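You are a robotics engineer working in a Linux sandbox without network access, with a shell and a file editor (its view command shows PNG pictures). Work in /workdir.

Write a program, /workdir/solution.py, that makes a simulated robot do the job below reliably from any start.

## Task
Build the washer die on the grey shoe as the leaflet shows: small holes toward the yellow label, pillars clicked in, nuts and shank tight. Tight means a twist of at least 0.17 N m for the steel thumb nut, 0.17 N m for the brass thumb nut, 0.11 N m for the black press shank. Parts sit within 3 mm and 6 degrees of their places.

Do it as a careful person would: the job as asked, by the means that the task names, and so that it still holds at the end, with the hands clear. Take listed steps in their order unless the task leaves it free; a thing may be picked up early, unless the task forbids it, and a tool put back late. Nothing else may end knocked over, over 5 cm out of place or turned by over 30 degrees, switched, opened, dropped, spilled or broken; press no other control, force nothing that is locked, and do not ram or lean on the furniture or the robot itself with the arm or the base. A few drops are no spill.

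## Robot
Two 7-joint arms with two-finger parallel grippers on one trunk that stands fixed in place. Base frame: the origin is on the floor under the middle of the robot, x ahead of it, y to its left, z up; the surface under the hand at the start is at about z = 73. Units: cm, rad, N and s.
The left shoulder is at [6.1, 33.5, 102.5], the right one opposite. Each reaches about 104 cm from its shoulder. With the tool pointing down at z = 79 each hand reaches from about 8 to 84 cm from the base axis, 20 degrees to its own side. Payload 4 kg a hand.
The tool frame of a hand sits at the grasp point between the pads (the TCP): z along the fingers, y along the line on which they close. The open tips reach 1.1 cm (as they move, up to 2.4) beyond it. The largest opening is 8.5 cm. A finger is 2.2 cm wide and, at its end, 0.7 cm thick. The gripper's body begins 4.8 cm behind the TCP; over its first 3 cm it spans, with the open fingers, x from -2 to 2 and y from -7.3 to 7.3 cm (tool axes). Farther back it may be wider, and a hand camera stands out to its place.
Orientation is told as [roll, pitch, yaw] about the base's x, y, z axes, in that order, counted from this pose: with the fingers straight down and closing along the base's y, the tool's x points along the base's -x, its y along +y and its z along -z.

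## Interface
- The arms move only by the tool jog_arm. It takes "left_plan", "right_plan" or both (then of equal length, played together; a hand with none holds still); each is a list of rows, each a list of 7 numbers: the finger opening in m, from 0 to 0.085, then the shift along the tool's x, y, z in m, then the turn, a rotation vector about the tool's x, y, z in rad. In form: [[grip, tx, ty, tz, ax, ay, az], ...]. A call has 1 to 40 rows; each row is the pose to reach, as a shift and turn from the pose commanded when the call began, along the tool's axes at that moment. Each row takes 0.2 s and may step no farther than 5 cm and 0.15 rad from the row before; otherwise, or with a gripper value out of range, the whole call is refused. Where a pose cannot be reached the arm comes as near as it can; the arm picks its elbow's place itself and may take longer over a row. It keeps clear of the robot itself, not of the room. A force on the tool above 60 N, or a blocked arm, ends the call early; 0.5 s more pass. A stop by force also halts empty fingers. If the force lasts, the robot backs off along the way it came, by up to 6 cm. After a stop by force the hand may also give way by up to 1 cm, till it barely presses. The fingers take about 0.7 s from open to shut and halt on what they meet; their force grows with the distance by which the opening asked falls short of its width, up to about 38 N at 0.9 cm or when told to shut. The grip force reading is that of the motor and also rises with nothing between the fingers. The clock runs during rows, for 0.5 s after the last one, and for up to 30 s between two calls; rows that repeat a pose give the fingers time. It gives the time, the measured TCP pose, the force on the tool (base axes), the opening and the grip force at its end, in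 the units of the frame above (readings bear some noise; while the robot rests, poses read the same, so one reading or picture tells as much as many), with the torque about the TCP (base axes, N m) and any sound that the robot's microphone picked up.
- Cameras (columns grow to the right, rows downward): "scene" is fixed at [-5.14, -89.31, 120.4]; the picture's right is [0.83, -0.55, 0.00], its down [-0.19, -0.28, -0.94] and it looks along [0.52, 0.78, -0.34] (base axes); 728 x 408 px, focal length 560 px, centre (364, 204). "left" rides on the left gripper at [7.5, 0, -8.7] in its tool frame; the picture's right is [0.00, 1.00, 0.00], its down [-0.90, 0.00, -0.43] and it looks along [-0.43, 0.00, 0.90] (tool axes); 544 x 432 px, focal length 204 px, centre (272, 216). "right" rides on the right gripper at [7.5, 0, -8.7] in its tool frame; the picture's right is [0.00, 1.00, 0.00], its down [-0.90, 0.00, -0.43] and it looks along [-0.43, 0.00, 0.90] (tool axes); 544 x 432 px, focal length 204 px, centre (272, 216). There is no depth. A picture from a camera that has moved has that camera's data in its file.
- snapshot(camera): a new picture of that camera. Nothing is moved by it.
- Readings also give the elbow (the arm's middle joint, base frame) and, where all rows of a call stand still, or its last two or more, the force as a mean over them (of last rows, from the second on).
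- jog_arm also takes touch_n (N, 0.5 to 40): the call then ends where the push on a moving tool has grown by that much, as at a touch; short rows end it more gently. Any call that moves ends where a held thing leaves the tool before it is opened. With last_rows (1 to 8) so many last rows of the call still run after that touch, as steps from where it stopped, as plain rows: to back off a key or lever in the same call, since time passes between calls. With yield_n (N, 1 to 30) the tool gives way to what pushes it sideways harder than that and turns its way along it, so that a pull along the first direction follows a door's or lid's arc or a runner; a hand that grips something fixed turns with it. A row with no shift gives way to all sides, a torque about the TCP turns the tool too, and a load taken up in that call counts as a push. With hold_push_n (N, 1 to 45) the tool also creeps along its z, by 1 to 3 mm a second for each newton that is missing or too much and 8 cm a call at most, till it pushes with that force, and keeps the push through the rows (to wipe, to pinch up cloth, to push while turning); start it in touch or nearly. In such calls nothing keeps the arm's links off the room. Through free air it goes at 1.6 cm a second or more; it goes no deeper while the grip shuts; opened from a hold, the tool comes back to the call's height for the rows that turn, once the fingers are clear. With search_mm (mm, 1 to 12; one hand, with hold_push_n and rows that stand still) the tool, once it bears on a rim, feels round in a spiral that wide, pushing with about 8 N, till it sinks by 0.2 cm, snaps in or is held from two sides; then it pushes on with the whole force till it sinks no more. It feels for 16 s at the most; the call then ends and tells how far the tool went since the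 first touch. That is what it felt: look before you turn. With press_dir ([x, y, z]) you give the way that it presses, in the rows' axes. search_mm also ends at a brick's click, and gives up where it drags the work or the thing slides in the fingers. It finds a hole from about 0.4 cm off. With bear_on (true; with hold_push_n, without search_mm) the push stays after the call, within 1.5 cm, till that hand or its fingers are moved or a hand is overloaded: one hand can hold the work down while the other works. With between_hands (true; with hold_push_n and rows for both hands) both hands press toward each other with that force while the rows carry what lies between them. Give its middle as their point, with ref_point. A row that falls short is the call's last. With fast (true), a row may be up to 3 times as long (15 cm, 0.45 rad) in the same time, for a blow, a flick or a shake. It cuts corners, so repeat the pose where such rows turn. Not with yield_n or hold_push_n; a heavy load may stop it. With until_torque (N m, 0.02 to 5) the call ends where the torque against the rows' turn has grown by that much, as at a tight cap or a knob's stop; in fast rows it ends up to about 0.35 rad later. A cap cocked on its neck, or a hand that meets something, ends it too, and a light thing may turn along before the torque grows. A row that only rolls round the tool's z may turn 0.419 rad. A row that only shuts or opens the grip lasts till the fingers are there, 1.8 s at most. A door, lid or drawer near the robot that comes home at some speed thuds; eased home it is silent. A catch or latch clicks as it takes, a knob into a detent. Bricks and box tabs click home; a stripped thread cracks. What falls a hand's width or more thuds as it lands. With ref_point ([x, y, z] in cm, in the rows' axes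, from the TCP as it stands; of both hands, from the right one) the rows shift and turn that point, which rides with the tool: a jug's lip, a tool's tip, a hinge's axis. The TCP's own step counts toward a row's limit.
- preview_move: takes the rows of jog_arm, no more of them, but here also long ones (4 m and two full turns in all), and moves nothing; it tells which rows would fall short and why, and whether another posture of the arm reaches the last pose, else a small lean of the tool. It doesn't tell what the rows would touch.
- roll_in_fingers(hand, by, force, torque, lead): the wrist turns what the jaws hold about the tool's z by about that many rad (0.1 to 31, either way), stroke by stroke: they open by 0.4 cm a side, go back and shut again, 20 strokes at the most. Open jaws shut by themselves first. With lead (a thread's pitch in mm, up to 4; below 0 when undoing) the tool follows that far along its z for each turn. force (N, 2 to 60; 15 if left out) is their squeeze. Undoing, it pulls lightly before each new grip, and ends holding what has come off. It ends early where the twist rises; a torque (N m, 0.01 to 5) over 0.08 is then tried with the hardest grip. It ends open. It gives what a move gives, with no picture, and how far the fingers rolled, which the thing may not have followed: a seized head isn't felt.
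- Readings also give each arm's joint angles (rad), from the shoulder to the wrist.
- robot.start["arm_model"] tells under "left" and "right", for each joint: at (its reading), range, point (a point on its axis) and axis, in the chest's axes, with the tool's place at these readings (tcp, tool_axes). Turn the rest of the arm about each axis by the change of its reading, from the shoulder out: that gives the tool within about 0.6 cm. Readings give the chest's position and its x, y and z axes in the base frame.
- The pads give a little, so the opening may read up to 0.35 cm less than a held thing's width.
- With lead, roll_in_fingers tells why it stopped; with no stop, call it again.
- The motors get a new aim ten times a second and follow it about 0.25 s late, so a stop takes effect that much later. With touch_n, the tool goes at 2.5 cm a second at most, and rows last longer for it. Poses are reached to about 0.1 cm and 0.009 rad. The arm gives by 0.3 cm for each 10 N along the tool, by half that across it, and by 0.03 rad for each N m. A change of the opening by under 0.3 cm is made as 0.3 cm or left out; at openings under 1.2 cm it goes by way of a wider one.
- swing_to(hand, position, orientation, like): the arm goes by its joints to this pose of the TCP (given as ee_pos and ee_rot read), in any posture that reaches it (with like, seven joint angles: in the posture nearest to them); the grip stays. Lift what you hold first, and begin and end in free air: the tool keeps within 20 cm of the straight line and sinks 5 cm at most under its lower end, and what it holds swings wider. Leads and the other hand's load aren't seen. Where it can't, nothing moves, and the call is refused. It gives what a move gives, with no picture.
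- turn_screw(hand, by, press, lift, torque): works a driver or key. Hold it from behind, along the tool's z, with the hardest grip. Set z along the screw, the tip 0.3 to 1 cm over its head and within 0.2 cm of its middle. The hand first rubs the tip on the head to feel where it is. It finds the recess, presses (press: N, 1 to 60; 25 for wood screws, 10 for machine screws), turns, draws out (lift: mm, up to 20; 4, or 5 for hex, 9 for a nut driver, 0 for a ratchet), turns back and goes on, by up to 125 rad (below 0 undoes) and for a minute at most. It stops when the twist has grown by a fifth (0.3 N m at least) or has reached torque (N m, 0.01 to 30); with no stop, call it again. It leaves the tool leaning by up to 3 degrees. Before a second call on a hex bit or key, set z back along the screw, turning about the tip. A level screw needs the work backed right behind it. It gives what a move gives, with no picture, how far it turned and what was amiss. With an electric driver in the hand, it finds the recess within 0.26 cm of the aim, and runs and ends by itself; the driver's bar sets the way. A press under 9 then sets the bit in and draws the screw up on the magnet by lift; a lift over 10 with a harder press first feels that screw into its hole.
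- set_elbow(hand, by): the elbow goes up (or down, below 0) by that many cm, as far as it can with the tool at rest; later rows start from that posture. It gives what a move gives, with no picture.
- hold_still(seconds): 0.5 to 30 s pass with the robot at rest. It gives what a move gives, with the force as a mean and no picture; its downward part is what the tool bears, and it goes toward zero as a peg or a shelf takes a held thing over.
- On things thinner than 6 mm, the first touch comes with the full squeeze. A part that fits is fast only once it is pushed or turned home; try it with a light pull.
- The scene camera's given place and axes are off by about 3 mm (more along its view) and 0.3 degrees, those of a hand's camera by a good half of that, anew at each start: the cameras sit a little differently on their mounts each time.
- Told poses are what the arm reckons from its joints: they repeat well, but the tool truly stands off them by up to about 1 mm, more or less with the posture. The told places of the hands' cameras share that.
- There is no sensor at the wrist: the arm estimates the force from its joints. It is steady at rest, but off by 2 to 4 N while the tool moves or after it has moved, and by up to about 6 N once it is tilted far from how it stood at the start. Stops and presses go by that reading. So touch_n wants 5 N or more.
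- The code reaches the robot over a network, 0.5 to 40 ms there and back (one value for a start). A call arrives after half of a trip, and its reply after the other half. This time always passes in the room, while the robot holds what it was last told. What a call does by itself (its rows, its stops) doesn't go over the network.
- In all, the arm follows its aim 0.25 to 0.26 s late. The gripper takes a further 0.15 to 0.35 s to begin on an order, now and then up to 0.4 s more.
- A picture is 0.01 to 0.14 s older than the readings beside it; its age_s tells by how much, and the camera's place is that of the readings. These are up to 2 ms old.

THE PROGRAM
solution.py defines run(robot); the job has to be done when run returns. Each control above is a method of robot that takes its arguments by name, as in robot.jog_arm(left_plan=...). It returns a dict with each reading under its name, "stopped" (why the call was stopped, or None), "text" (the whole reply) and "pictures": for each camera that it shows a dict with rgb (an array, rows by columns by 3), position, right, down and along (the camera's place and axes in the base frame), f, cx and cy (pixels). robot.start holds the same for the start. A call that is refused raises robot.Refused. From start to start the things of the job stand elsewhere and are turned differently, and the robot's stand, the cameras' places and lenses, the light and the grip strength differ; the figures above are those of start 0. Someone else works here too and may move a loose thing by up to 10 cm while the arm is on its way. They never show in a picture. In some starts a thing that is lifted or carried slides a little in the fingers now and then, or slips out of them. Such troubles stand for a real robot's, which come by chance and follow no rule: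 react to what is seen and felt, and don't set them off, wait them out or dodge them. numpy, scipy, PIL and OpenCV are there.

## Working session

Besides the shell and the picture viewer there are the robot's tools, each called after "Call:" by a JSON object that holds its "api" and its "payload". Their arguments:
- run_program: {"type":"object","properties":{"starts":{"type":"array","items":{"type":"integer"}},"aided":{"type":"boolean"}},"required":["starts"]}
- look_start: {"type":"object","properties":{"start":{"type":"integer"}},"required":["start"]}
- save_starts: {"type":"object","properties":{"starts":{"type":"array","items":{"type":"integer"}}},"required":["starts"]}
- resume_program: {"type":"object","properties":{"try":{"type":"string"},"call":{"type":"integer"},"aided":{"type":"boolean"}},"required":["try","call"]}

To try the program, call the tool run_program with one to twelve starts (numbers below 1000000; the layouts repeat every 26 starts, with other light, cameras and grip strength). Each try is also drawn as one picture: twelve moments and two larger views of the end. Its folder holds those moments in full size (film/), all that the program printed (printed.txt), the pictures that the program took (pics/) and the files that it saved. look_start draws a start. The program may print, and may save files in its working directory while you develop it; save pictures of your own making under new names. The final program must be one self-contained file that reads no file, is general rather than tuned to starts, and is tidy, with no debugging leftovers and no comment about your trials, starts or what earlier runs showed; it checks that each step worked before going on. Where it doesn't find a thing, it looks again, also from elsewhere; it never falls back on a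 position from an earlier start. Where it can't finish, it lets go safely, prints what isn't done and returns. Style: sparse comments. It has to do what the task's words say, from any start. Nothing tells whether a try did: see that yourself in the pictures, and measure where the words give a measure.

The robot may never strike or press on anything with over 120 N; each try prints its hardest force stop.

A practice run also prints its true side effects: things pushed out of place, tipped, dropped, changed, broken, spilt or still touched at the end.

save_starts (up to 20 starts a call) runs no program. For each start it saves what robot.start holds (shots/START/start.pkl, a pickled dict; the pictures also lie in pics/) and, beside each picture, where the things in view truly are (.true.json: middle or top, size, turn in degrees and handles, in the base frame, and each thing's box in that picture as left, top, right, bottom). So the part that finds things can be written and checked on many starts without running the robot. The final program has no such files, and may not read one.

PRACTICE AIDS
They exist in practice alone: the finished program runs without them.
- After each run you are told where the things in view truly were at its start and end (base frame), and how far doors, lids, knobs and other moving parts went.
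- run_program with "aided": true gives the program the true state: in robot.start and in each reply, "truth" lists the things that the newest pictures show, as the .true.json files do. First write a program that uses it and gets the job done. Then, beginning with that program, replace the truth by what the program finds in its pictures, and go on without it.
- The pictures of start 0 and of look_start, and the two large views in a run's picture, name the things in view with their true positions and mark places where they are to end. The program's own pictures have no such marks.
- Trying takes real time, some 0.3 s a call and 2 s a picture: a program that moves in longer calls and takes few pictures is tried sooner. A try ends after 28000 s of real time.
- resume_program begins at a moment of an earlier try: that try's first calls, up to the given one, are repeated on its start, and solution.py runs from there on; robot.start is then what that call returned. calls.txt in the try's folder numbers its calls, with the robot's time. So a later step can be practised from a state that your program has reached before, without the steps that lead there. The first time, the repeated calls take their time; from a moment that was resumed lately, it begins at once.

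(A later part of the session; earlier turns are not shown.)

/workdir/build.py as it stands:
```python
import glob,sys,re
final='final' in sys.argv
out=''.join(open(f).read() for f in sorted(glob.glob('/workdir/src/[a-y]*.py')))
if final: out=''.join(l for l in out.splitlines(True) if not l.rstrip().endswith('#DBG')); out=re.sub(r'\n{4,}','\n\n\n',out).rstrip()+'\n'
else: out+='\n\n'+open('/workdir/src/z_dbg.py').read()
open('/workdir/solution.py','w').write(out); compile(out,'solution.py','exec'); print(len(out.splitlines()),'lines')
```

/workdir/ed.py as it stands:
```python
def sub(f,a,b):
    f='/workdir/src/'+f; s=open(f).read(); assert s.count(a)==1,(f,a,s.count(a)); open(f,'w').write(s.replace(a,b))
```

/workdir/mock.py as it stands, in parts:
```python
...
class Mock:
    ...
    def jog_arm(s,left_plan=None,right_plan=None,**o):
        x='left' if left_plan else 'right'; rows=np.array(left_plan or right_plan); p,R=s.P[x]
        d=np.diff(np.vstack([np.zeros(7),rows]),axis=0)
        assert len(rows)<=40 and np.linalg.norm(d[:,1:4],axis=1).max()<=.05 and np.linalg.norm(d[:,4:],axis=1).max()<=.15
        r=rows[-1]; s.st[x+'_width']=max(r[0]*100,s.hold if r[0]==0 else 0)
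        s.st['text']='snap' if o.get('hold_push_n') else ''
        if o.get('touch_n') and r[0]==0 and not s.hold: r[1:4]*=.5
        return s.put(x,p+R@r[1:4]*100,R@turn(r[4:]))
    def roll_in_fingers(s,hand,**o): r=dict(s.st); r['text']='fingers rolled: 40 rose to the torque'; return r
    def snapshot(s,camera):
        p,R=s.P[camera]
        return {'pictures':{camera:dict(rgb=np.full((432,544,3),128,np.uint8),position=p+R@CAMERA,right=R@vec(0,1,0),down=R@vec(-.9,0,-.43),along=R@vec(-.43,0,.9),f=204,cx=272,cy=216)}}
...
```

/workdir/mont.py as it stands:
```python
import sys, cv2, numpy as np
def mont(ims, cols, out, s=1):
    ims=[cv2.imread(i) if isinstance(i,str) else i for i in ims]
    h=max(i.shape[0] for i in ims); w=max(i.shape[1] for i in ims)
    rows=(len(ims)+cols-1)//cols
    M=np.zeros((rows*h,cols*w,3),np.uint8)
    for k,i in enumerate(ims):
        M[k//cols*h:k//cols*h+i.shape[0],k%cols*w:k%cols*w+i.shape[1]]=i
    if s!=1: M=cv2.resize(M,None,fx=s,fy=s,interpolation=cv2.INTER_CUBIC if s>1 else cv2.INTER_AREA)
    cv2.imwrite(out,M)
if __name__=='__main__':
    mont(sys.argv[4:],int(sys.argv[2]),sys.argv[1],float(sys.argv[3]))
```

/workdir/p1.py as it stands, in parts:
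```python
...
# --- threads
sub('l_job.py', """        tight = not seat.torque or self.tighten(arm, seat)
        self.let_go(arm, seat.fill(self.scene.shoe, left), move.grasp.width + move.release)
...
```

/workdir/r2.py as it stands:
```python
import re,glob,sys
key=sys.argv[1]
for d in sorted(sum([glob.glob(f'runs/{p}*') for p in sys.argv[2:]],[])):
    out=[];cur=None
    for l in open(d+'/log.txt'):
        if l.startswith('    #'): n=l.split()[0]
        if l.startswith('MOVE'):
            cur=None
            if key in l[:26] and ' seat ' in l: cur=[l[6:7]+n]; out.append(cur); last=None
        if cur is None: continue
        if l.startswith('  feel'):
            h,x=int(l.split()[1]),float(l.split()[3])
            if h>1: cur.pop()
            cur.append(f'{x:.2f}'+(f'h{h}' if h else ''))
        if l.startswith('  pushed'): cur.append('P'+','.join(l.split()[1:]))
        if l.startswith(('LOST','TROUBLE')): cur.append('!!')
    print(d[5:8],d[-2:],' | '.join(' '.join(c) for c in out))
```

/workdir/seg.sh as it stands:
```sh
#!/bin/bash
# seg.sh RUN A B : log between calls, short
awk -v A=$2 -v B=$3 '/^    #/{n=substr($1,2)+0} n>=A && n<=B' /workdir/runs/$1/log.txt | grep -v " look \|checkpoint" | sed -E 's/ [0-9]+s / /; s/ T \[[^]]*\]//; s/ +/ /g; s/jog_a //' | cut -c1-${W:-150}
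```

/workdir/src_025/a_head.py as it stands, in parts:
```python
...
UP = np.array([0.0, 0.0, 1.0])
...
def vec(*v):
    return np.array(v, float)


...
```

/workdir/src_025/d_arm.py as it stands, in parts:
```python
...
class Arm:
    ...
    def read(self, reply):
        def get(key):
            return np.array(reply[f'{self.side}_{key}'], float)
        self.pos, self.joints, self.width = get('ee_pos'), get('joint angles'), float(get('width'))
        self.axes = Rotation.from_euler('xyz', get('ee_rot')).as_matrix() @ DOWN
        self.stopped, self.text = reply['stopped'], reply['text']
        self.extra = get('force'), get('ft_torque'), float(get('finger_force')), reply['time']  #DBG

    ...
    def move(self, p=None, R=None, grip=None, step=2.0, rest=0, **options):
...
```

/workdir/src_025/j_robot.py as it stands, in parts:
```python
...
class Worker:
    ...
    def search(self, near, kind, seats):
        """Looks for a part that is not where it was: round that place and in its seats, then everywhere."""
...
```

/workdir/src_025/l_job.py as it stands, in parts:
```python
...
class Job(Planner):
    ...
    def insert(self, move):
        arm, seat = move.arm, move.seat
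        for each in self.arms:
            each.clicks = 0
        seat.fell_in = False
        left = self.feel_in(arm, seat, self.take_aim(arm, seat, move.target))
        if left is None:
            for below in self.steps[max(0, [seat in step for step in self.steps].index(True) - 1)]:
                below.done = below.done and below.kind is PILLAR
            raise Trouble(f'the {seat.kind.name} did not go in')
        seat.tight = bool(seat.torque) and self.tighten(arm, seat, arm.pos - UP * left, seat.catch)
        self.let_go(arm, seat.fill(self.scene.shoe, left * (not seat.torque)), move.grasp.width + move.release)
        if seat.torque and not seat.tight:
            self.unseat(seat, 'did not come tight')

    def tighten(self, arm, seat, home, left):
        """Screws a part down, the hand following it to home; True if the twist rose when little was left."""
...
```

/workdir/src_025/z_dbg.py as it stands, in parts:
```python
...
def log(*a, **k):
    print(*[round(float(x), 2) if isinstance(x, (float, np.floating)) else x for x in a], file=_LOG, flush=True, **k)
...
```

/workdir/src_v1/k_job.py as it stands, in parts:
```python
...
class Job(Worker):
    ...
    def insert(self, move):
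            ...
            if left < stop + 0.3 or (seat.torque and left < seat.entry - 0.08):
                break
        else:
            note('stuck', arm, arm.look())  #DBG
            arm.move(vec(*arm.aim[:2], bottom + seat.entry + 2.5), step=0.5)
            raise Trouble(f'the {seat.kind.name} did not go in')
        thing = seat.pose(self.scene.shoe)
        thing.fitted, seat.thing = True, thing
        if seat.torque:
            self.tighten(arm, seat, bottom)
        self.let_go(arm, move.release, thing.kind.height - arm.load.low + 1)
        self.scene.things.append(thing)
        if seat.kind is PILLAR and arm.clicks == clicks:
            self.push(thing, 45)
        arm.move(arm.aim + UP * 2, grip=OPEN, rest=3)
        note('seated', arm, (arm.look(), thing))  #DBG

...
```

View /workdir/runs/025_start43/film.png

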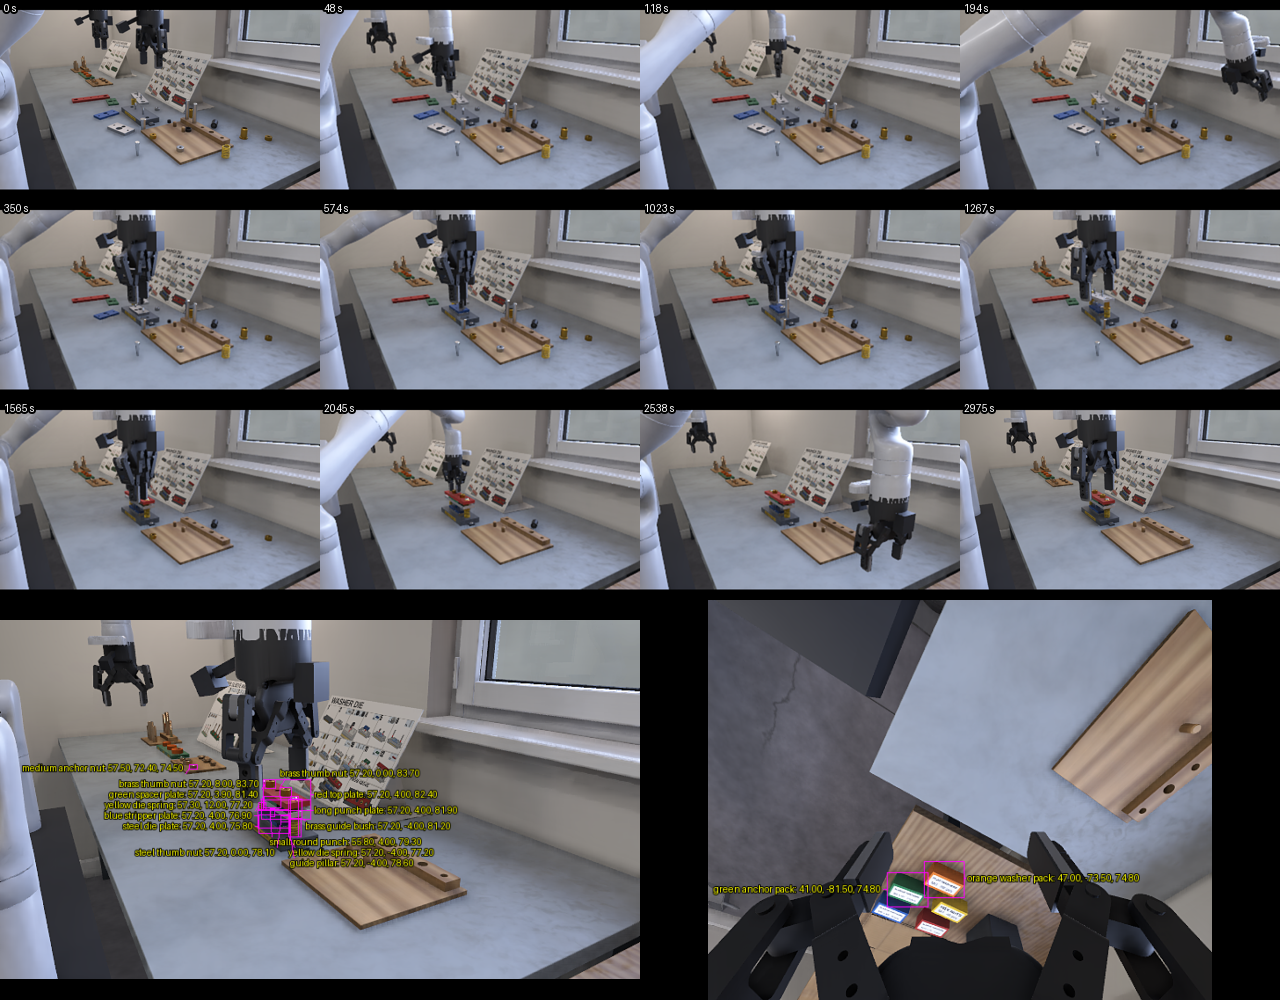

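```bash
cd /workdir && grep -h -B2 "shut on nothing" runs/0[12]*/log.txt | grep -v feel | sed -E 's/ [0-9]+s / /; s/ +/ /g' | cut -c1-260; cat > r4.py <<'EOF'
import re,glob,sys
for d in sorted(sum([glob.glob(f'runs/{p}*') for p in sys.argv[1:]],[])):
    L=open(d+'/log.txt').read().split('\n'); out=[]; first=False
    for i,l in enumerate(L):
        if l.startswith('MOVE'): k=l[6:8]; first=True
        if l.startswith('    #') and ' look ' not in l:
            t=int(re.search(r' t (\d+)',l).group(1)); F=re.search(r'F \[([^]]*)\]',l).group(1).split()
            if 'roll_' in l and first:
                m=re.search(r'rolled: ([\d.]+) \| strokes: (\d+)',l)
                if m: out.append(f'{k}{l.split()[2]} {float(m.group(1)):.2f}/{m.group(2)} {t-t0}s'+('!!!' if 'nothing' in l else ''))
                first=False
            t0=t;F0=F
    print(d[5:8],d[-2:],' | '.join(out))
EOF
python3 r4.py 020 024 025; grep -h "roll_" runs/025_start42/log.txt | tail -3 | sed -E 's/.* t [0-9]+//'
```

```text
 #836 l jog_a [62.23 5. 86.66] F [ 0.3 -1.2 -2.1] T [0.28 0.12 0.1 ] w 2.32 t 1988 
 #837 l roll_ {'by': 30, 'lead': 1.25, 'torque': 0.24} [62.27 5.08 86.71] F [ 1.1 -0.9 1.4] T [ 0.08 0.27 -0.05] w 0.0 t 2009 fingers rolled: 2.618 | strokes: 2 | stopped: the grip shut on nothing
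--
 #291 l roll_ {'by': 30, 'lead': 1.25, 'torque': 0.24} [57.07 10.03 80.93] F [ 1.5 -0.9 -0.8] T [-0.13 0.06 -0.21] w 3.52 t 701 fingers rolled: 15.01 | strokes: 6
 #292 l roll_ {'by': 30, 'lead': 1.25, 'torque': 0.24} [57.1 9.97 80.89] F [ 0.3 -1.4 -0.6] T [-0.02 -0.4 -0.06] w 3.52 t 772 fingers rolled: 15.708 | strokes: 6
 #293 l roll_ {'by': 30, 'lead': 1.25, 'torque': 0.24} [57.26 9.84 81.15] F [-1.3 -1.5 -0.6] T [ 0.11 -0.29 -0.11] w 0.0 t 815 fingers rolled: 6.283 | strokes: 3 | stopped: the grip shut on nothing
--
 #843 l jog_a [62.19 12.97 86.64] F [-0.5 0.3 -1.2] T [0.1 0.16 0.04] w 2.42 t 2027 
 #844 l roll_ {'by': 30, 'lead': 1.25, 'torque': 0.2414} [62.14 12.9 87.34] F [1.2 2.6 1.4] T [-0.48 0.17 0.12] w 0.0 t 2048 fingers rolled: 2.269 | strokes: 2 | stopped: the grip shut on nothing
--
 #803 r jog_a [57.13 4. 87.87] F [-0.2 1.9 -2.5] T [-0.13 0.11 0.12] w 2.48 t 2147 
 #804 r roll_ {'by': 30, 'lead': 1.5, 'torque': 0.1562} [57.2 4.09 88.18] F [-0.2 1.1 -0.4] T [ 0.02 0.06 -0.01] w 0.0 t 2170 heard: thud, thud | fingers rolled: 2.793 | strokes: 2 | stopped: the grip shut on nothing
020 25 stl 13.61/5 58s | str 16.06/6 62s | brr 15.88/6 61s | brr 15.36/6 61s | prl 13.96/5 60s
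020 26 str 16.06/6 62s | stl 17.45/6 63s | brr 16.06/6 62s | brr 16.41/6 62s | prr 16.41/6 64s
020 28 stl 15.01/6 61s | stl 15.01/6 60s | brl 15.01/6 61s | brl 15.01/6 62s | prl 15.01/6 62s
020 33 stl 15.18/6 63s | stl 14.84/6 61s | brl 2.62/2 21s!!! | brl 15.18/6 62s | brl 14.84/6 61s | prl 14.84/6 62s
020 34 str 14.49/6 60s | str 15.01/6 60s | brl 15.88/6 61s | brr 14.84/6 60s | prr 14.66/6 62s
020 39 stl 13.79/5 59s | stl 16.93/6 63s | brr 15.71/6 62s | brr 15.18/6 60s | prl 16.93/6 64s
020 41 stl 15.88/6 62s | stl 15.88/6 63s | brl 15.88/6 63s | brl 15.88/6 62s | prl 15.01/6 62s
020 44 stl 15.01/6 60s | stl 15.01/6 60s
020 45 stl 15.18/6 61s | stl 14.66/6 61s | brl 15.18/6 61s | brl 14.66/6 61s | prl 14.66/6 61s
020 46 stl 15.53/6 63s | str 13.79/5 60s | brr 17.45/6 63s | brl 15.36/6 61s | prl 15.18/6 63s
020 48 stl 15.88/6 61s | stl 15.88/6 62s | brl 15.53/6 61s | brr 13.96/5 59s | prl 15.88/6 62s
020 50 stl 14.66/6 62s | stl 14.66/6 61s | brl 14.66/6 61s | brl 14.49/6 60s | prl 14.66/6 62s
024 27 stl 15.88/6 62s | stl 13.79/5 60s
024 29 stl 17.10/6 72s | str 16.06/6 63s | brr 15.88/6 62s | brr 16.23/6 63s | prr 16.41/6 63s
024 30 str 14.66/6 60s | str 16.06/6 62s | brr 14.49/6 60s | brr 16.06/6 62s | prr 16.23/6 64s
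024 31 stl 16.41/6 70s | str 17.98/6 65s | brl 16.41/6 63s | brr 17.80/6 65s | prr 14.31/6 61s
024 32 str 14.49/6 60s | str 17.80/6 64s | brl 15.53/6 62s | brr 17.80/6 65s | prr 17.10/6 64s
024 35 stl 16.93/6 64s | str 15.36/6 62s | brr 15.18/6 62s | brr 15.71/6 62s | prr 15.71/6 64s
024 36 str 16.75/6 63s | stl 17.98/6 64s | brr 16.41/6 71s | brl 2.27/2 21s!!! | brl 14.84/6 60s | prl 17.98/6 66s
024 37 stl 15.36/6 62s | stl 15.36/6 60s | brr 16.93/6 63s | brr 17.28/6 63s | prr 13.61/5 60s
024 38 str 17.98/6 65s | str 17.98/6 65s | brl 16.06/6 63s | brr 17.98/6 63s | prl 15.53/6 64s
024 40 stl 13.79/5 59s | str 16.23/6 63s | brr 15.71/6 61s | brr 16.06/6 62s | prr 13.44/5 60s
024 70 stl 17.28/6 64s | stl 17.10/6 64s | brr 15.53/6 61s | brl 17.10/6 64s | prl 17.10/6 64s
024 76 stl 16.23/6 71s | stl 16.23/6 62s | brl 16.06/6 71s | brl 16.23/6 63s | prl 14.49/6 62s
025 27 stl 16.58/6 71s | stl 16.58/6 71s | brl 16.58/6 72s | brr 14.84/6 61s | prr 17.98/6 66s
025 42 stl 15.18/6 62s | stl 15.36/6 61s | brr 13.44/5 60s | brl 15.36/6 61s | prr 13.27/5 61s
025 43 stl 13.79/5 59s | str 15.36/6 62s | brr 15.71/6 62s | brr 15.18/6 61s | prr 2.79/2 23s!!!
025 47 str 14.49/6 61s | stl 16.06/6 63s | brl 15.88/6 62s | brl 15.88/6 63s | prl 15.88/6 64s
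025 49 stl 15.18/6 61s | stl 15.18/6 62s | brl 15.18/6 61s | brl 15.18/6 61s | prl 15.18/6 63s
025 60 str 15.71/6 62s | str 16.06/6 63s | brl 13.79/5 59s | brr 15.88/6 63s | prr 15.71/6 63s
025 65 stl 15.88/6 62s | stl 15.88/6 63s | brr 14.31/6 60s | brr 16.93/6 72s | prl 16.41/6 64s
025 67 stl 15.71/6 62s | stl 15.53/6 62s | brl 15.53/6 62s | brl 15.53/6 61s | prl 15.53/6 63s
025 71 stl 16.93/6 63s | stl 16.75/6 71s | brl 16.75/6 63s | brl 13.61/5 59s | prl 17.28/6 65s
025 72 stl 16.23/6 72s | stl 13.09/5 59s | brr 17.98/6 64s | brl 16.06/6 72s | prl 17.63/6 66s
025 74 stl 15.88/6 61s | stl 15.88/6 62s | brl 15.53/6 61s | brr 13.96/5 60s | prl 16.06/6 63s
025 77 stl 14.31/6 60s | str 13.44/5 59s | brr 13.27/5 59s | brr 16.23/6 62s | prl 17.45/6 66s
 fingers rolled: 9.652 | strokes: 6 | stopped: the twist at the wrist rose to the torque asked for
 fingers rolled: 13.265 | strokes: 5
 fingers rolled: 5.777 | strokes: 4 | stopped: the twist at the wrist rose to the torque asked for
```

```bash
cd /workdir && W=200 ./seg.sh 025_start43 692 702; W=200 ./seg.sh 025_start42 950 960; W=200 ./seg.sh 024_start36 836 846; grep -c "slipped" runs/024_start36/log.txt runs/020_start33/log.txt; sed -n '803,806p' runs/025_start43/calls.txt | cut -c1-400
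```

```text
 #692 r [57.19 -0.05 89.39] F [ 0.2 -0.5 -0.8] w 2.32 t 1602 
 #693 r {'touch_n': 6} [57.08 -0.11 87.14] F [0.3 0.5 0.5] w 2.32 t 1604 
 #694 r [57.1 -0.08 86.8 ] F [-1.1 0.5 -0.5] w 2.32 t 1605 
 feel 0 left 0.9 xy [-0.01 -0.01] yaw 0.14
 #695 r [57.12 -0.08 86.63] F [-0.1 0.2 2.6] w 2.32 t 1607 
 feel 0 left 0.73 xy [ 0.01 -0.01] yaw 0.14
 #696 r roll_ {'by': 30, 'lead': 1.25, 'torque': 0.2414} [57.13 -0.01 86.28] F [-0.1 0.7 -0.1] w 3.52 t 1669 fingers rolled: 15.708 | strokes: 6
 #697 r [57.15 -0.13 86.28] F [-1.4 0.6 0.8] w 3.52 t 1670 
 #698 r roll_ {'by': 30, 'lead': 1.25, 'torque': 0.2414} [57.12 -0.03 85.98] F [0.8 1.6 0.1] w 3.52 t 1742 fingers rolled: 15.533 | strokes: 6
 #699 r [57.17 -0.17 86.08] F [-0.7 1.9 -0.4] w 3.52 t 1743 
 #700 r roll_ {'by': 30, 'lead': 1.25, 'torque': 0.2414} [57.11 -0.06 86.04] F [ 0.6 0.8 -0.2] w 3.52 t 1791 fingers rolled: 6.458 | strokes: 5 | stopped: the twist at the wrist rose to the torque ask
 #701 r [57.11 -0.06 86.04] F [ 0.6 0.8 -0.2] w 3.52 t 1792 
 #702 r [57.08 -0.09 88.77] F [-0.3 1.5 -1.2] w 3.52 t 1793 
 #950 r [57.08 9.07 90.97] F [ 2.1 -0.9 -3.4] w 2.48 t 2718 
 #951 r {'touch_n': 6} [57.1 9.06 88.59] F [-0.5 -0.9 0.1] w 2.48 t 2720 
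 #952 r [57.12 9.11 88.29] F [ 0.4 -0.8 -0.1] w 2.48 t 2721 
 feel 0 left 0.83 xy [0.02 0.04] yaw 0.16
 #953 r [57.09 9.07 87.9 ] F [-1.3 -0.1 -1.8] w 2.48 t 2722 
 feel 0 left 0.44 xy [-0.01 -0. ] yaw 0.16
 #954 r roll_ {'by': 30, 'lead': 1.5, 'torque': 0.1562} [57.08 9.08 87.59] F [1.1 1.8 0.1] w 3.81 t 2783 fingers rolled: 13.265 | strokes: 5
 #955 r [57.09 9.08 87.61] F [1.1 1.8 0.1] w 3.81 t 2784 
 #956 r roll_ {'by': 30, 'lead': 1.5, 'torque': 0.1562} [57.07 9.04 87.48] F [ 0.4 -0.3 -0.8] w 3.81 t 2823 fingers rolled: 5.777 | strokes: 4 | stopped: the twist at the wrist rose to the torque aske
 #957 r [57.07 9.04 87.48] F [ 0.5 -0.3 -0.8] w 3.81 t 2824 
 #958 r [57.07 9.04 91.5 ] F [ 0.7 -0.6 -1.5] w 3.81 t 2826 
 #959 r [57.08 9.03 91.4 ] F [ 1.4 -0.9 -1.3] w 8.51 t 2827 
 sits press shank [-0.05 -0.01 0.14] tilt 1.22 agr 0.82
 #836 l [47.87 2.06 78.38] F [0.9 0. 0.2] w 2.42 t 2011 
 #837 l [47.95 2.09 89.37] F [ 1.7 -0.6 0. ] w 2.42 t 2013 
 #838 l swing [55.54 6.68 89.42] F [-0.8 0. 0.1] w 2.42 t 2017 
 #839 l swing [62.14 12.95 89.37] F [ 0.3 1.2 -0.2] w 2.42 t 2022 
 held: moved 0.03 [-0.03 0.01 0. ] spin [-0. -0. 0.] score 0.51
 base: moved [0.03 0. 0. ] yaw -0.15 agr 0.88
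 #841 l [62.14 12.95 89.38] F [ 0.3 1.1 -0.2] w 2.42 t 2023 
 #842 l {'touch_n': 6} [62.17 12.98 87.07] F [1.1 0.2 1.3] w 2.42 t 2025 
 #843 l [62.19 12.97 86.64] F [-0.5 0.3 -1.2] w 2.42 t 2027 
 feel 0 left 0.76 xy [ 0.03 -0.03] yaw 0.23
 #844 l roll_ {'by': 30, 'lead': 1.25, 'torque': 0.2414} [62.14 12.9 87.34] F [1.2 2.6 1.4] w 0.0 t 2048 fingers rolled: 2.269 | strokes: 2 | stopped: the grip shut on nothing
 #845 l [62.14 12.9 87.34] F [1.2 2.6 1.3] w 3.28 t 2049 
 #846 l [62.17 12.87 89.44] F [ 1.3 2. -0.7] w 3.28 t 2050 
LOST the brass thumb nut did not come tight
runs/024_start36/log.txt:0
runs/020_start33/log.txt:2
803 2147.4 s jog_arm
804 2169.8 s roll_in_fingers
805 2171.7 s jog_arm
806 2173.0 s jog_arm
```

```bash
cd /workdir; for r in 020_start33:837 024_start36:844; do awk -v A=${r#*:} '/^    #/{n=substr($1,2)+0} n>=A && /^MOVE/{print; exit}' runs/${r%:*}/log.txt | cut -c1-90; done
cat > solution.py <<'EOF'
import numpy as np
def show(tag, r):
    extra=[l for l in r['text'].split('\n') if not l.startswith(('left','right','chest','time'))]
    print(tag, r['time'], r['right_ee_pos'], r['right_ee_rot'], r['right_force'], r['right_ft_torque'], r['right_width'], r['right_joint angles'], extra)
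def run(robot):
    show('start', robot.start)
    robot.snapshot(camera='right')
    show('roll', robot.roll_in_fingers(hand='right', by=30, lead=1.5, torque=1.42*0.11))
    robot.snapshot(camera='right')
EOF
```

```text
MOVE <brass thumb nut [60.03  6.16 84.12] tilt 88 yaw 118.2 s 0.55> left <brass thumb nut 
MOVE <brass thumb nut [60.92 14.87 83.69] tilt 4 yaw -0.1 s 0.53> left seat cost 1.34 slan
```

Call:
{"api": "resume_program", "payload": {"try": "025_start43", "call": 803}}

```text
start 43: the program ran to its end; ended at 2170 s after 3 calls; force stops 0; side effects: none; picture: runs/026_start43/film.png
truly, at the start (base frame, cm): steel die plate middle [44.3, -6.3, 73.6], turned 110.0 degrees; small die ring middle [65.0, -9.3, 73.6], turned 85.0 degrees; large die ring middle [65.7, -21.9, 74.5], turned -12.0 degrees; blue stripper plate middle [44.6, 12.4, 73.5], turned 15.0 degrees; long punch plate middle [68.5, 27.7, 75.1], turned -101.0 degrees; green spacer plate middle [53.5, 30.2, 73.4], turned 81.0 degrees; red top plate middle [45.2, 40.9, 73.6], turned 176.0 degrees; small round punch middle [41.7, -27.5, 75.4], turned -129.0 degrees; large round punch middle [52.0, -10.8, 75.4], turned 78.0 degrees; yellow die spring middle [61.3, 18.9, 75.0], turned -9.0 degrees; brass guide bush middle [76.8, -8.5, 75.0], turned 151.0 degrees; yellow die spring middle [65.2, -42.3, 75.0], turned 65.0 degrees; brass guide bush middle [80.7, -35.6, 75.0], turned 152.0 degrees; steel thumb nut middle [68.2, 6.9, 73.7], turned 69.0 degrees; brass thumb nut middle [87.3, -41.2, 73.7], turned 158.0 degrees; guide pillar middle [70.0, -15.0, 78.9], turned -90.0 degrees
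truly, at the end (base frame, cm): steel die plate middle [57.2, 4.0, 75.8], turned -90.0 degrees; small die ring middle [55.8, 3.9, 75.8], turned 18.0 degrees; large die ring middle [58.1, 4.0, 75.8], turned 28.0 degrees; blue stripper plate middle [57.2, 4.0, 76.9], turned -90.0 degrees; long punch plate middle [57.2, 4.0, 81.9], turned -90.0 degrees; green spacer plate middle [57.2, 3.9, 81.4], turned -91.0 degrees; red top plate middle [57.2, 4.0, 82.4], turned -90.0 degrees; small round punch middle [55.8, 4.0, 79.3], turned 9.0 degrees; large round punch middle [58.1, 4.0, 79.3], turned -71.0 degrees; yellow die spring middle [57.3, 12.0, 77.2], turned 157.0 degrees; brass guide bush middle [57.2, -4.0, 81.2], turned -90.0 degrees; yellow die spring middle [57.2, -4.0, 77.2], turned 80.0 degrees; brass guide bush middle [57.2, 12.0, 81.2], turned -115.0 degrees; steel thumb nut middle [57.2, 0.0, 78.1], turned -22.0 degrees; brass thumb nut middle [57.2, 8.0, 83.7], turned -144.0 degrees; guide pillar middle [57.2, 12.0, 78.6], turned -90.0 degrees
start 2147.4 [57.12, 3.98, 87.87] [0.002, -0.002, -2.618] [-0.2, 1.9, -2.5] [-0.13, 0.11, 0.12] 2.48 [0.452, 0.955, -0.442, 0.956, 0.372, 1.302, -0.298] []
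roll 2169.8 [57.23, 4.04, 88.15] [0.0, -0.001, -2.269] [0.7, 1.4, 0.0] [-0.01, 0.21, -0.03] 0.0 [0.457, 0.951, -0.429, 0.948, 0.358, 1.307, 0.058] ['fingers rolled: 2.793', 'strokes: 2', 'stopped: the grip shut on nothing']
```

```bash
cd /workdir && ls runs/026_start43/pics runs/026_start43/film; cat > pm.py <<'EOF'
import sys,glob,cv2
from mont import mont
fs=sorted(f for f in glob.glob(f'/workdir/runs/{sys.argv[1]}/pics/*.png') if '/000_' not in f)
x0,x1,y0,y1=map(int,sys.argv[2:6]) if len(sys.argv)>5 else (192,352,170,330)
ims=[]
for f in fs[-16:]:
    im=cv2.resize(cv2.imread(f)[y0:y1,x0:x1],(320,320),interpolation=cv2.INTER_CUBIC); cv2.putText(im,f.split('/')[-1],(2,12),0,.45,(0,255,0)); ims.append(im)
mont(ims,4,'/workdir/v/a.png')
EOF
python3 pm.py 026_start43 152 392 110 350
```

```text
runs/026_start43/film:
00_0s.png
01_34s.png
02_95s.png
03_155s.png
04_278s.png
05_391s.png
06_700s.png
07_1023s.png
08_1267s.png
09_1485s.png
10_1924s.png
11_2170s.png

runs/026_start43/pics:
865_right.json
865_right.png
868_right.json
868_right.png
```

View /workdir/v/a.png

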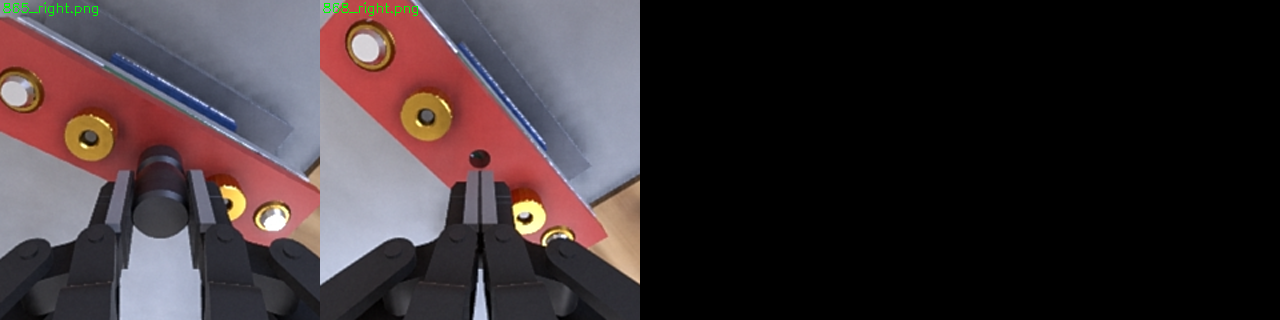

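```bash
cd /workdir && cat > xhead.py <<'EOF'
import numpy as np
def show(tag, r):
    extra=[l for l in r['text'].split('\n') if not l.startswith(('left','right','chest','time'))]
    print(tag, r['time'], r['right_ee_pos'], r['right_ee_rot'], r['right_force'], r['right_ft_torque'], r['right_width'], ' | '.join(extra)[:120])
def jog(robot, tag, rows, **k):
    show(tag, robot.jog_arm(right_plan=rows, **k))
EOF
cat xhead.py > solution.py; cat >> solution.py <<'EOF'
def run(robot):
    show('roll', robot.roll_in_fingers(hand='right', by=2.7, lead=1.5, torque=1.42*0.11))
    robot.snapshot(camera='right')
    jog(robot,'wait',[[0.033,0,0,0,0,0,0]]*3)
    robot.snapshot(camera='right')
EOF
```

```text
(no output)
```

Call:
{"api": "resume_program", "payload": {"try": "025_start43", "call": 803}}

```text
start 43: the program ran to its end; ended at 2157 s after 4 calls; force stops 0; side effects: none; picture: runs/027_start43/film.png
truly, at the start (base frame, cm): steel die plate middle [44.3, -6.3, 73.6], turned 110.0 degrees; small die ring middle [65.0, -9.3, 73.6], turned 85.0 degrees; large die ring middle [65.7, -21.9, 74.5], turned -12.0 degrees; blue stripper plate middle [44.6, 12.4, 73.5], turned 15.0 degrees; long punch plate middle [68.5, 27.7, 75.1], turned -101.0 degrees; green spacer plate middle [53.5, 30.2, 73.4], turned 81.0 degrees; red top plate middle [45.2, 40.9, 73.6], turned 176.0 degrees; small round punch middle [41.7, -27.5, 75.4], turned -129.0 degrees; large round punch middle [52.0, -10.8, 75.4], turned 78.0 degrees; yellow die spring middle [61.3, 18.9, 75.0], turned -9.0 degrees; brass guide bush middle [76.8, -8.5, 75.0], turned 151.0 degrees; yellow die spring middle [65.2, -42.3, 75.0], turned 65.0 degrees; brass guide bush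 middle [80.7, -35.6, 75.0], turned 152.0 degrees; steel thumb nut middle [68.2, 6.9, 73.7], turned 69.0 degrees; brass thumb nut middle [87.3, -41.2, 73.7], turned 158.0 degrees; guide pillar middle [70.0, -15.0, 78.9], turned -90.0 degrees
truly, at the end (base frame, cm): steel die plate middle [57.2, 4.0, 75.8], turned -90.0 degrees; blue stripper plate middle [57.2, 4.0, 76.9], turned -90.0 degrees; long punch plate middle [57.2, 4.0, 81.9], turned -90.0 degrees; green spacer plate middle [57.2, 3.9, 81.4], turned -91.0 degrees; red top plate middle [57.2, 4.0, 82.4], turned -90.0 degrees; small round punch middle [55.8, 4.0, 79.3], turned 9.0 degrees; yellow die spring middle [57.3, 12.0, 77.2], turned 157.0 degrees; brass guide bush middle [57.2, -4.0, 81.2], turned -90.0 degrees; yellow die spring middle [57.2, -4.0, 77.2], turned 80.0 degrees; steel thumb nut middle [57.2, 0.0, 78.1], turned -22.0 degrees; brass thumb nut middle [57.2, 8.0, 83.7], turned -144.0 degrees; guide pillar middle [57.2, 12.0, 78.6], turned -90.0 degrees; brass thumb nut middle [57.2, 0.0, 83.7], turned 94.0 degrees; guide pillar middle [57.2, -4.0, 78.6], turned -15.0 degrees; black press shank middle [57.2, 4.0, 85.1], turned 28.0 degrees; washer die leaflet middle [86.3, 17.1, 86.3], turned -91.0 degrees
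roll 2155.9 [57.21, 4.04, 88.45] [0.0, 0.0, 0.965] [-1.0, 1.1, -1.9] [-0.07, -0.13, -0.02] 3.81 fingers rolled: 2.705 | strokes: 2
wait 2157.4 [57.21, 4.03, 88.45] [0.0, 0.0, 0.965] [-1.0, 1.1, -1.8] [-0.07, -0.13, -0.02] 3.28
```

```bash
cd /workdir; python3 pm.py 027_start43 152 392 110 350
```

```text
(no output)
```

View /workdir/v/a.png

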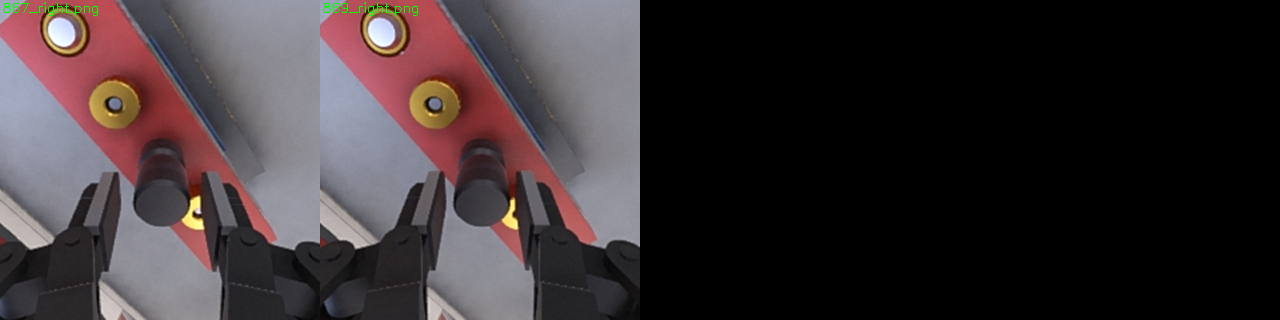

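```bash
cd /workdir && cat xhead.py > solution.py; cat >> solution.py <<'EOF'
def run(robot):
    for k in range(3): jog(robot,'down',[[0,0,0,0.0015,0,0,0]]*2)
    for k in range(3): jog(robot,'up',[[0,0,0,-0.003,0,0,0]]*2)
    for k in range(3): jog(robot,'down',[[0,0,0,0.003,0,0,0]]*2)
    show('roll', robot.roll_in_fingers(hand='right', by=2.7, lead=1.5, torque=1.42*0.11))
    jog(robot,'shut',[[0,0,0,0,0,0,0]]*2)
    for k in range(3): jog(robot,'up',[[0,0,0,-0.003,0,0,0]]*2)
    for k in range(3): jog(robot,'down',[[0,0,0,0.003,0,0,0]]*2)
    for k in range(2): show('roll', robot.roll_in_fingers(hand='right', by=30, lead=1.5, torque=1.42*0.11))
EOF
```

```text
(no output)
```

Call:
{"api": "resume_program", "payload": {"try": "025_start43", "call": 803}}

```text
start 43: the program ran to its end; ended at 2266 s after 19 calls; force stops 0; side effects: none; picture: runs/028_start43/film.png
truly, at the start (base frame, cm): steel die plate middle [44.3, -6.3, 73.6], turned 110.0 degrees; small die ring middle [65.0, -9.3, 73.6], turned 85.0 degrees; large die ring middle [65.7, -21.9, 74.5], turned -12.0 degrees; blue stripper plate middle [44.6, 12.4, 73.5], turned 15.0 degrees; long punch plate middle [68.5, 27.7, 75.1], turned -101.0 degrees; green spacer plate middle [53.5, 30.2, 73.4], turned 81.0 degrees; red top plate middle [45.2, 40.9, 73.6], turned 176.0 degrees; small round punch middle [41.7, -27.5, 75.4], turned -129.0 degrees; large round punch middle [52.0, -10.8, 75.4], turned 78.0 degrees; yellow die spring middle [61.3, 18.9, 75.0], turned -9.0 degrees; brass guide bush middle [76.8, -8.5, 75.0], turned 151.0 degrees; yellow die spring middle [65.2, -42.3, 75.0], turned 65.0 degrees; brass guide bush middle [80.7, -35.6, 75.0], turned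 152.0 degrees; steel thumb nut middle [68.2, 6.9, 73.7], turned 69.0 degrees; brass thumb nut middle [87.3, -41.2, 73.7], turned 158.0 degrees; guide pillar middle [70.0, -15.0, 78.9], turned -90.0 degrees
truly, at the end (base frame, cm): steel die plate middle [57.2, 4.0, 75.8], turned -90.0 degrees; blue stripper plate middle [57.2, 4.0, 76.9], turned -90.0 degrees; long punch plate middle [57.2, 4.0, 81.9], turned -90.0 degrees; green spacer plate middle [57.2, 3.9, 81.4], turned -91.0 degrees; red top plate middle [57.2, 4.0, 82.4], turned -90.0 degrees; small round punch middle [55.8, 4.0, 79.3], turned 9.0 degrees; yellow die spring middle [57.3, 12.0, 77.2], turned 157.0 degrees; brass guide bush middle [57.2, -4.0, 81.2], turned -90.0 degrees; yellow die spring middle [57.2, -4.0, 77.2], turned 80.0 degrees; brass guide bush middle [57.2, 12.0, 81.2], turned -115.0 degrees; steel thumb nut middle [57.2, 0.0, 78.1], turned -22.0 degrees; brass thumb nut middle [57.2, 8.0, 83.7], turned -144.0 degrees; guide pillar middle [57.2, 12.0, 78.6], turned -90.0 degrees; brass thumb nut middle [57.2, 0.0, 83.7], turned 94.0 degrees; guide pillar middle [57.2, -4.0, 78.6], turned -15.0 degrees; black press shank middle [57.2, 4.0, 84.6], turned -171.0 degrees
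down 2148.3 [57.12, 3.98, 87.87] [0.002, -0.002, -2.618] [-0.3, 1.7, -0.1] [-0.15, 0.13, 0.12] 2.48 
down 2149.2 [57.12, 3.98, 87.87] [0.002, -0.002, -2.618] [-0.8, 1.1, 3.5] [-0.16, 0.17, 0.12] 2.48 
down 2150.2 [57.12, 3.98, 87.87] [0.002, -0.002, -2.618] [-1.3, 0.8, 4.9] [-0.17, 0.17, 0.13] 2.48 
up 2151.1 [57.12, 3.98, 87.87] [0.002, 0.0, -2.618] [-0.4, 1.5, 2.9] [-0.13, 0.1, 0.13] 2.48 
up 2152.0 [57.11, 3.98, 87.87] [0.002, 0.0, -2.618] [0.5, 2.5, -3.5] [-0.08, 0.04, 0.12] 2.48 
up 2152.9 [57.18, 4.01, 88.39] [0.003, 0.0, -2.618] [-0.9, 0.7, -3.0] [0.04, 0.09, 0.15] 2.48 
down 2153.8 [57.16, 4.0, 88.1] [0.003, 0.0, -2.618] [-0.6, 0.9, -1.4] [0.01, -0.05, 0.1] 2.48 
down 2154.7 [57.15, 3.99, 87.88] [0.002, 0.0, -2.618] [0.5, 1.1, 0.1] [-0.06, 0.04, 0.16] 2.48 
down 2155.6 [57.15, 3.99, 87.88] [0.002, 0.0, -2.618] [-0.5, 0.1, 4.6] [-0.1, 0.11, 0.17] 2.48 
roll 2164.1 [57.13, 3.98, 87.49] [0.0, 0.002, 0.964] [-0.7, 0.8, 0.3] [-0.03, -0.09, 0.08] 3.81 fingers rolled: 2.705 | strokes: 2
shut 2165.4 [57.13, 3.98, 87.5] [0.0, 0.002, 0.965] [-0.7, 0.8, 0.3] [-0.01, -0.07, 0.08] 2.48 
up 2166.3 [57.13, 3.98, 87.5] [0.0, 0.002, 0.965] [0.4, 1.6, -6.2] [0.02, -0.12, 0.09] 2.48 
up 2167.2 [57.09, 3.96, 87.5] [0.002, 0.004, 0.965] [-0.4, 1.1, -13.6] [0.05, -0.08, 0.05] 2.48 
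up 2168.1 [57.09, 3.96, 87.64] [0.003, 0.004, 0.965] [0.2, 1.2, -15.1] [0.11, 0.02, 0.01] 2.48 
down 2169.1 [57.12, 3.98, 87.5] [0.002, 0.004, 0.965] [0.6, 1.7, -13.7] [0.09, 0.06, 0.04] 2.48 
down 2170.0 [57.11, 3.98, 87.49] [0.002, 0.004, 0.965] [-0.3, 1.2, -9.1] [0.02, 0.11, 0.04] 2.48 
down 2170.9 [57.11, 3.98, 87.49] [0.002, 0.004, 0.965] [-1.1, 0.4, 0.2] [-0.01, 0.16, 0.04] 2.48 
roll 2230.2 [57.15, 4.01, 87.1] [0.005, 0.014, 0.778] [0.8, 1.4, -1.4] [-0.01, 0.29, 0.11] 3.81 fingers rolled: 12.741 | strokes: 5
roll 2265.9 [57.07, 3.95, 87.0] [-0.002, -0.011, -2.501] [0.7, 2.1, -1.4] [-0.09, 0.25, 0.1] 3.81 fingers rolled: 3.159 | strokes: 4 | stopped: the twist at the wrist rose to the torque asked for
```

```bash
cd /workdir && cat > /tmp/e.py <<'EOF'
import sys; sys.path.insert(0,'/workdir')
from ed import sub
sub('l_job.py',"""        seat.tight = bool(seat.torque) and self.tighten(arm, seat, arm.pos - UP * left, seat.catch)
""","""        if seat.torque:
            home = arm.pos - UP * left
            arm.move(vec(*arm.aim[:2], arm.pos[2] - 4 * arm.GIVE), step=0.2, rest=1)  # a light push starts the thread
            seat.tight = self.tighten(arm, seat, home, seat.catch)
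""")
EOF
python3 /tmp/e.py; python3 build.py; python3 r2.py "die ring [" 024 025 | cut -c1-330
```

```text
2352 lines
024 27 l#179 1.17 1.17 0.79h15 P-0.02,0.0 | s#229 1.04 0.71 P-0.0,-0.03
024 29 l#174 1.07 0.77 P0.09,0.08 | s#204 1.23 1.23 0.93h2 0.78 P0.09,0.1
024 30 l#163 1.10 0.79 P-0.06,-0.07 | s#214 1.18 1.18 0.90h4 P-0.06,-0.07
024 31 l#160 1.06 0.69 P-0.04,-0.02 | s#191 1.05 0.70 P-0.01,-0.03
024 32 l#167 1.01 0.68 P-0.0,-0.02 | s#199 1.05 0.68 P-0.01,-0.04
024 35 l#140 1.22 1.22 0.93h3 0.72 P-0.07,-0.07 | s#179 1.20 1.20 1.08h28 !! P-0.05,-0.06 | s#250 1.05 0.69 P-0.05,-0.05
024 36 l#144 1.19 1.13 0.76h6 P0.0,0.01 | s#187 1.19 1.19 1.06h25 !! P0.0,-0.02 | s#251 1.05 0.75 P-0.01,-0.02
024 37 l#164 1.17 1.17 0.80h9 P-0.01,0.0 | s#206 0.98 0.64 P0.02,-0.0
024 38 l#140 1.18 1.18 1.04h12 !! | l#190 1.19 1.15 0.78h2 P-0.05,-0.05 | s#221 !! | s#312 1.20 1.19 0.90h22 P-0.05,-0.02
024 40 l#156 1.19 1.16 1.00h22 0.98 0.87h5 P1.11,1.08 !! | l#248 1.12 0.82 P0.02,-0.02 | s#281 1.03 0.69 P0.01,-0.0
024 70 l#173 1.14 0.78 P-0.02,-0.01 | s#205 1.15 1.15 0.84h1 P-0.01,-0.01
024 76 l#181 1.10 0.79 P-0.02,-0.01 | s#233 1.18 1.18 0.86h4 P-0.02,-0.03
025 27 l#156 1.17 0.81 P-0.02,-0.02 | s#191 1.14 0.81 P-0.04,-0.02
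025 42 l#181 1.18 1.18 0.84h9 P-0.03,-0.01 | s#247 1.20 1.20 0.94h2 0.68 P-0.02,-0.03
025 43 l#137 1.17 1.16 0.88h4 P-0.02,-0.01 | s#177 1.19 1.19 0.83h9 P-0.01,-0.02
025 47 l#153 1.19 1.19 0.84h4 P-0.0,-0.01 | s#188 1.13 0.84 P0.01,0.02
025 49 l#186 1.19 1.19 1.04h26 !! | l#244 1.15 0.83 P0.04,0.06 | s#273 1.07 0.72 P0.04,0.04
025 60 l#165 1.06 0.71 P0.0,0.0 | s#215 1.22 1.22 0.87h1 P0.0,0.0
025 65 l#147 1.09 0.75 P0.03,0.02 | s#177 1.22 1.21 1.14h28 !! P0.01,0.04 | s#243 1.20 1.19 0.89h14 P0.03,0.02
025 67 l#144 1.21 1.21 0.89h12 P0.0,0.01 | s#194 1.05 0.68 P0.01,0.01
025 71 l#169 1.20 1.19 1.06h12 !! | l#218 1.20 1.20 0.89h1 0.67 P-0.02,0.02 | s#267 1.09 0.81 P-0.01,-0.01
025 72 l#151 1.18 1.17 0.89h12 P-0.02,-0.06 | s#214 1.20 1.20 1.05h14 !! P-0.02,-0.03 | s#265 1.19 1.19 0.87h14 P-0.03,-0.03
025 74 l#148 1.20 1.20 0.82h2 P-0.03,-0.02 | s#185 !! | s#202 1.06 0.73 P-0.03,-0.01
025 77 l#153 1.10 0.80 P-0.12,-0.12 | s#187 1.19 1.19 1.07h28 !! P-0.12,-0.14 | s#254 1.20 1.20 1.07h15 !! P-0.14,-0.14 | s#308 1.19 1.19 1.09h28 !! P-0.13,-0.12 | s#375 1.17 1.17 0.82h28 P-0.13,-0.13
```

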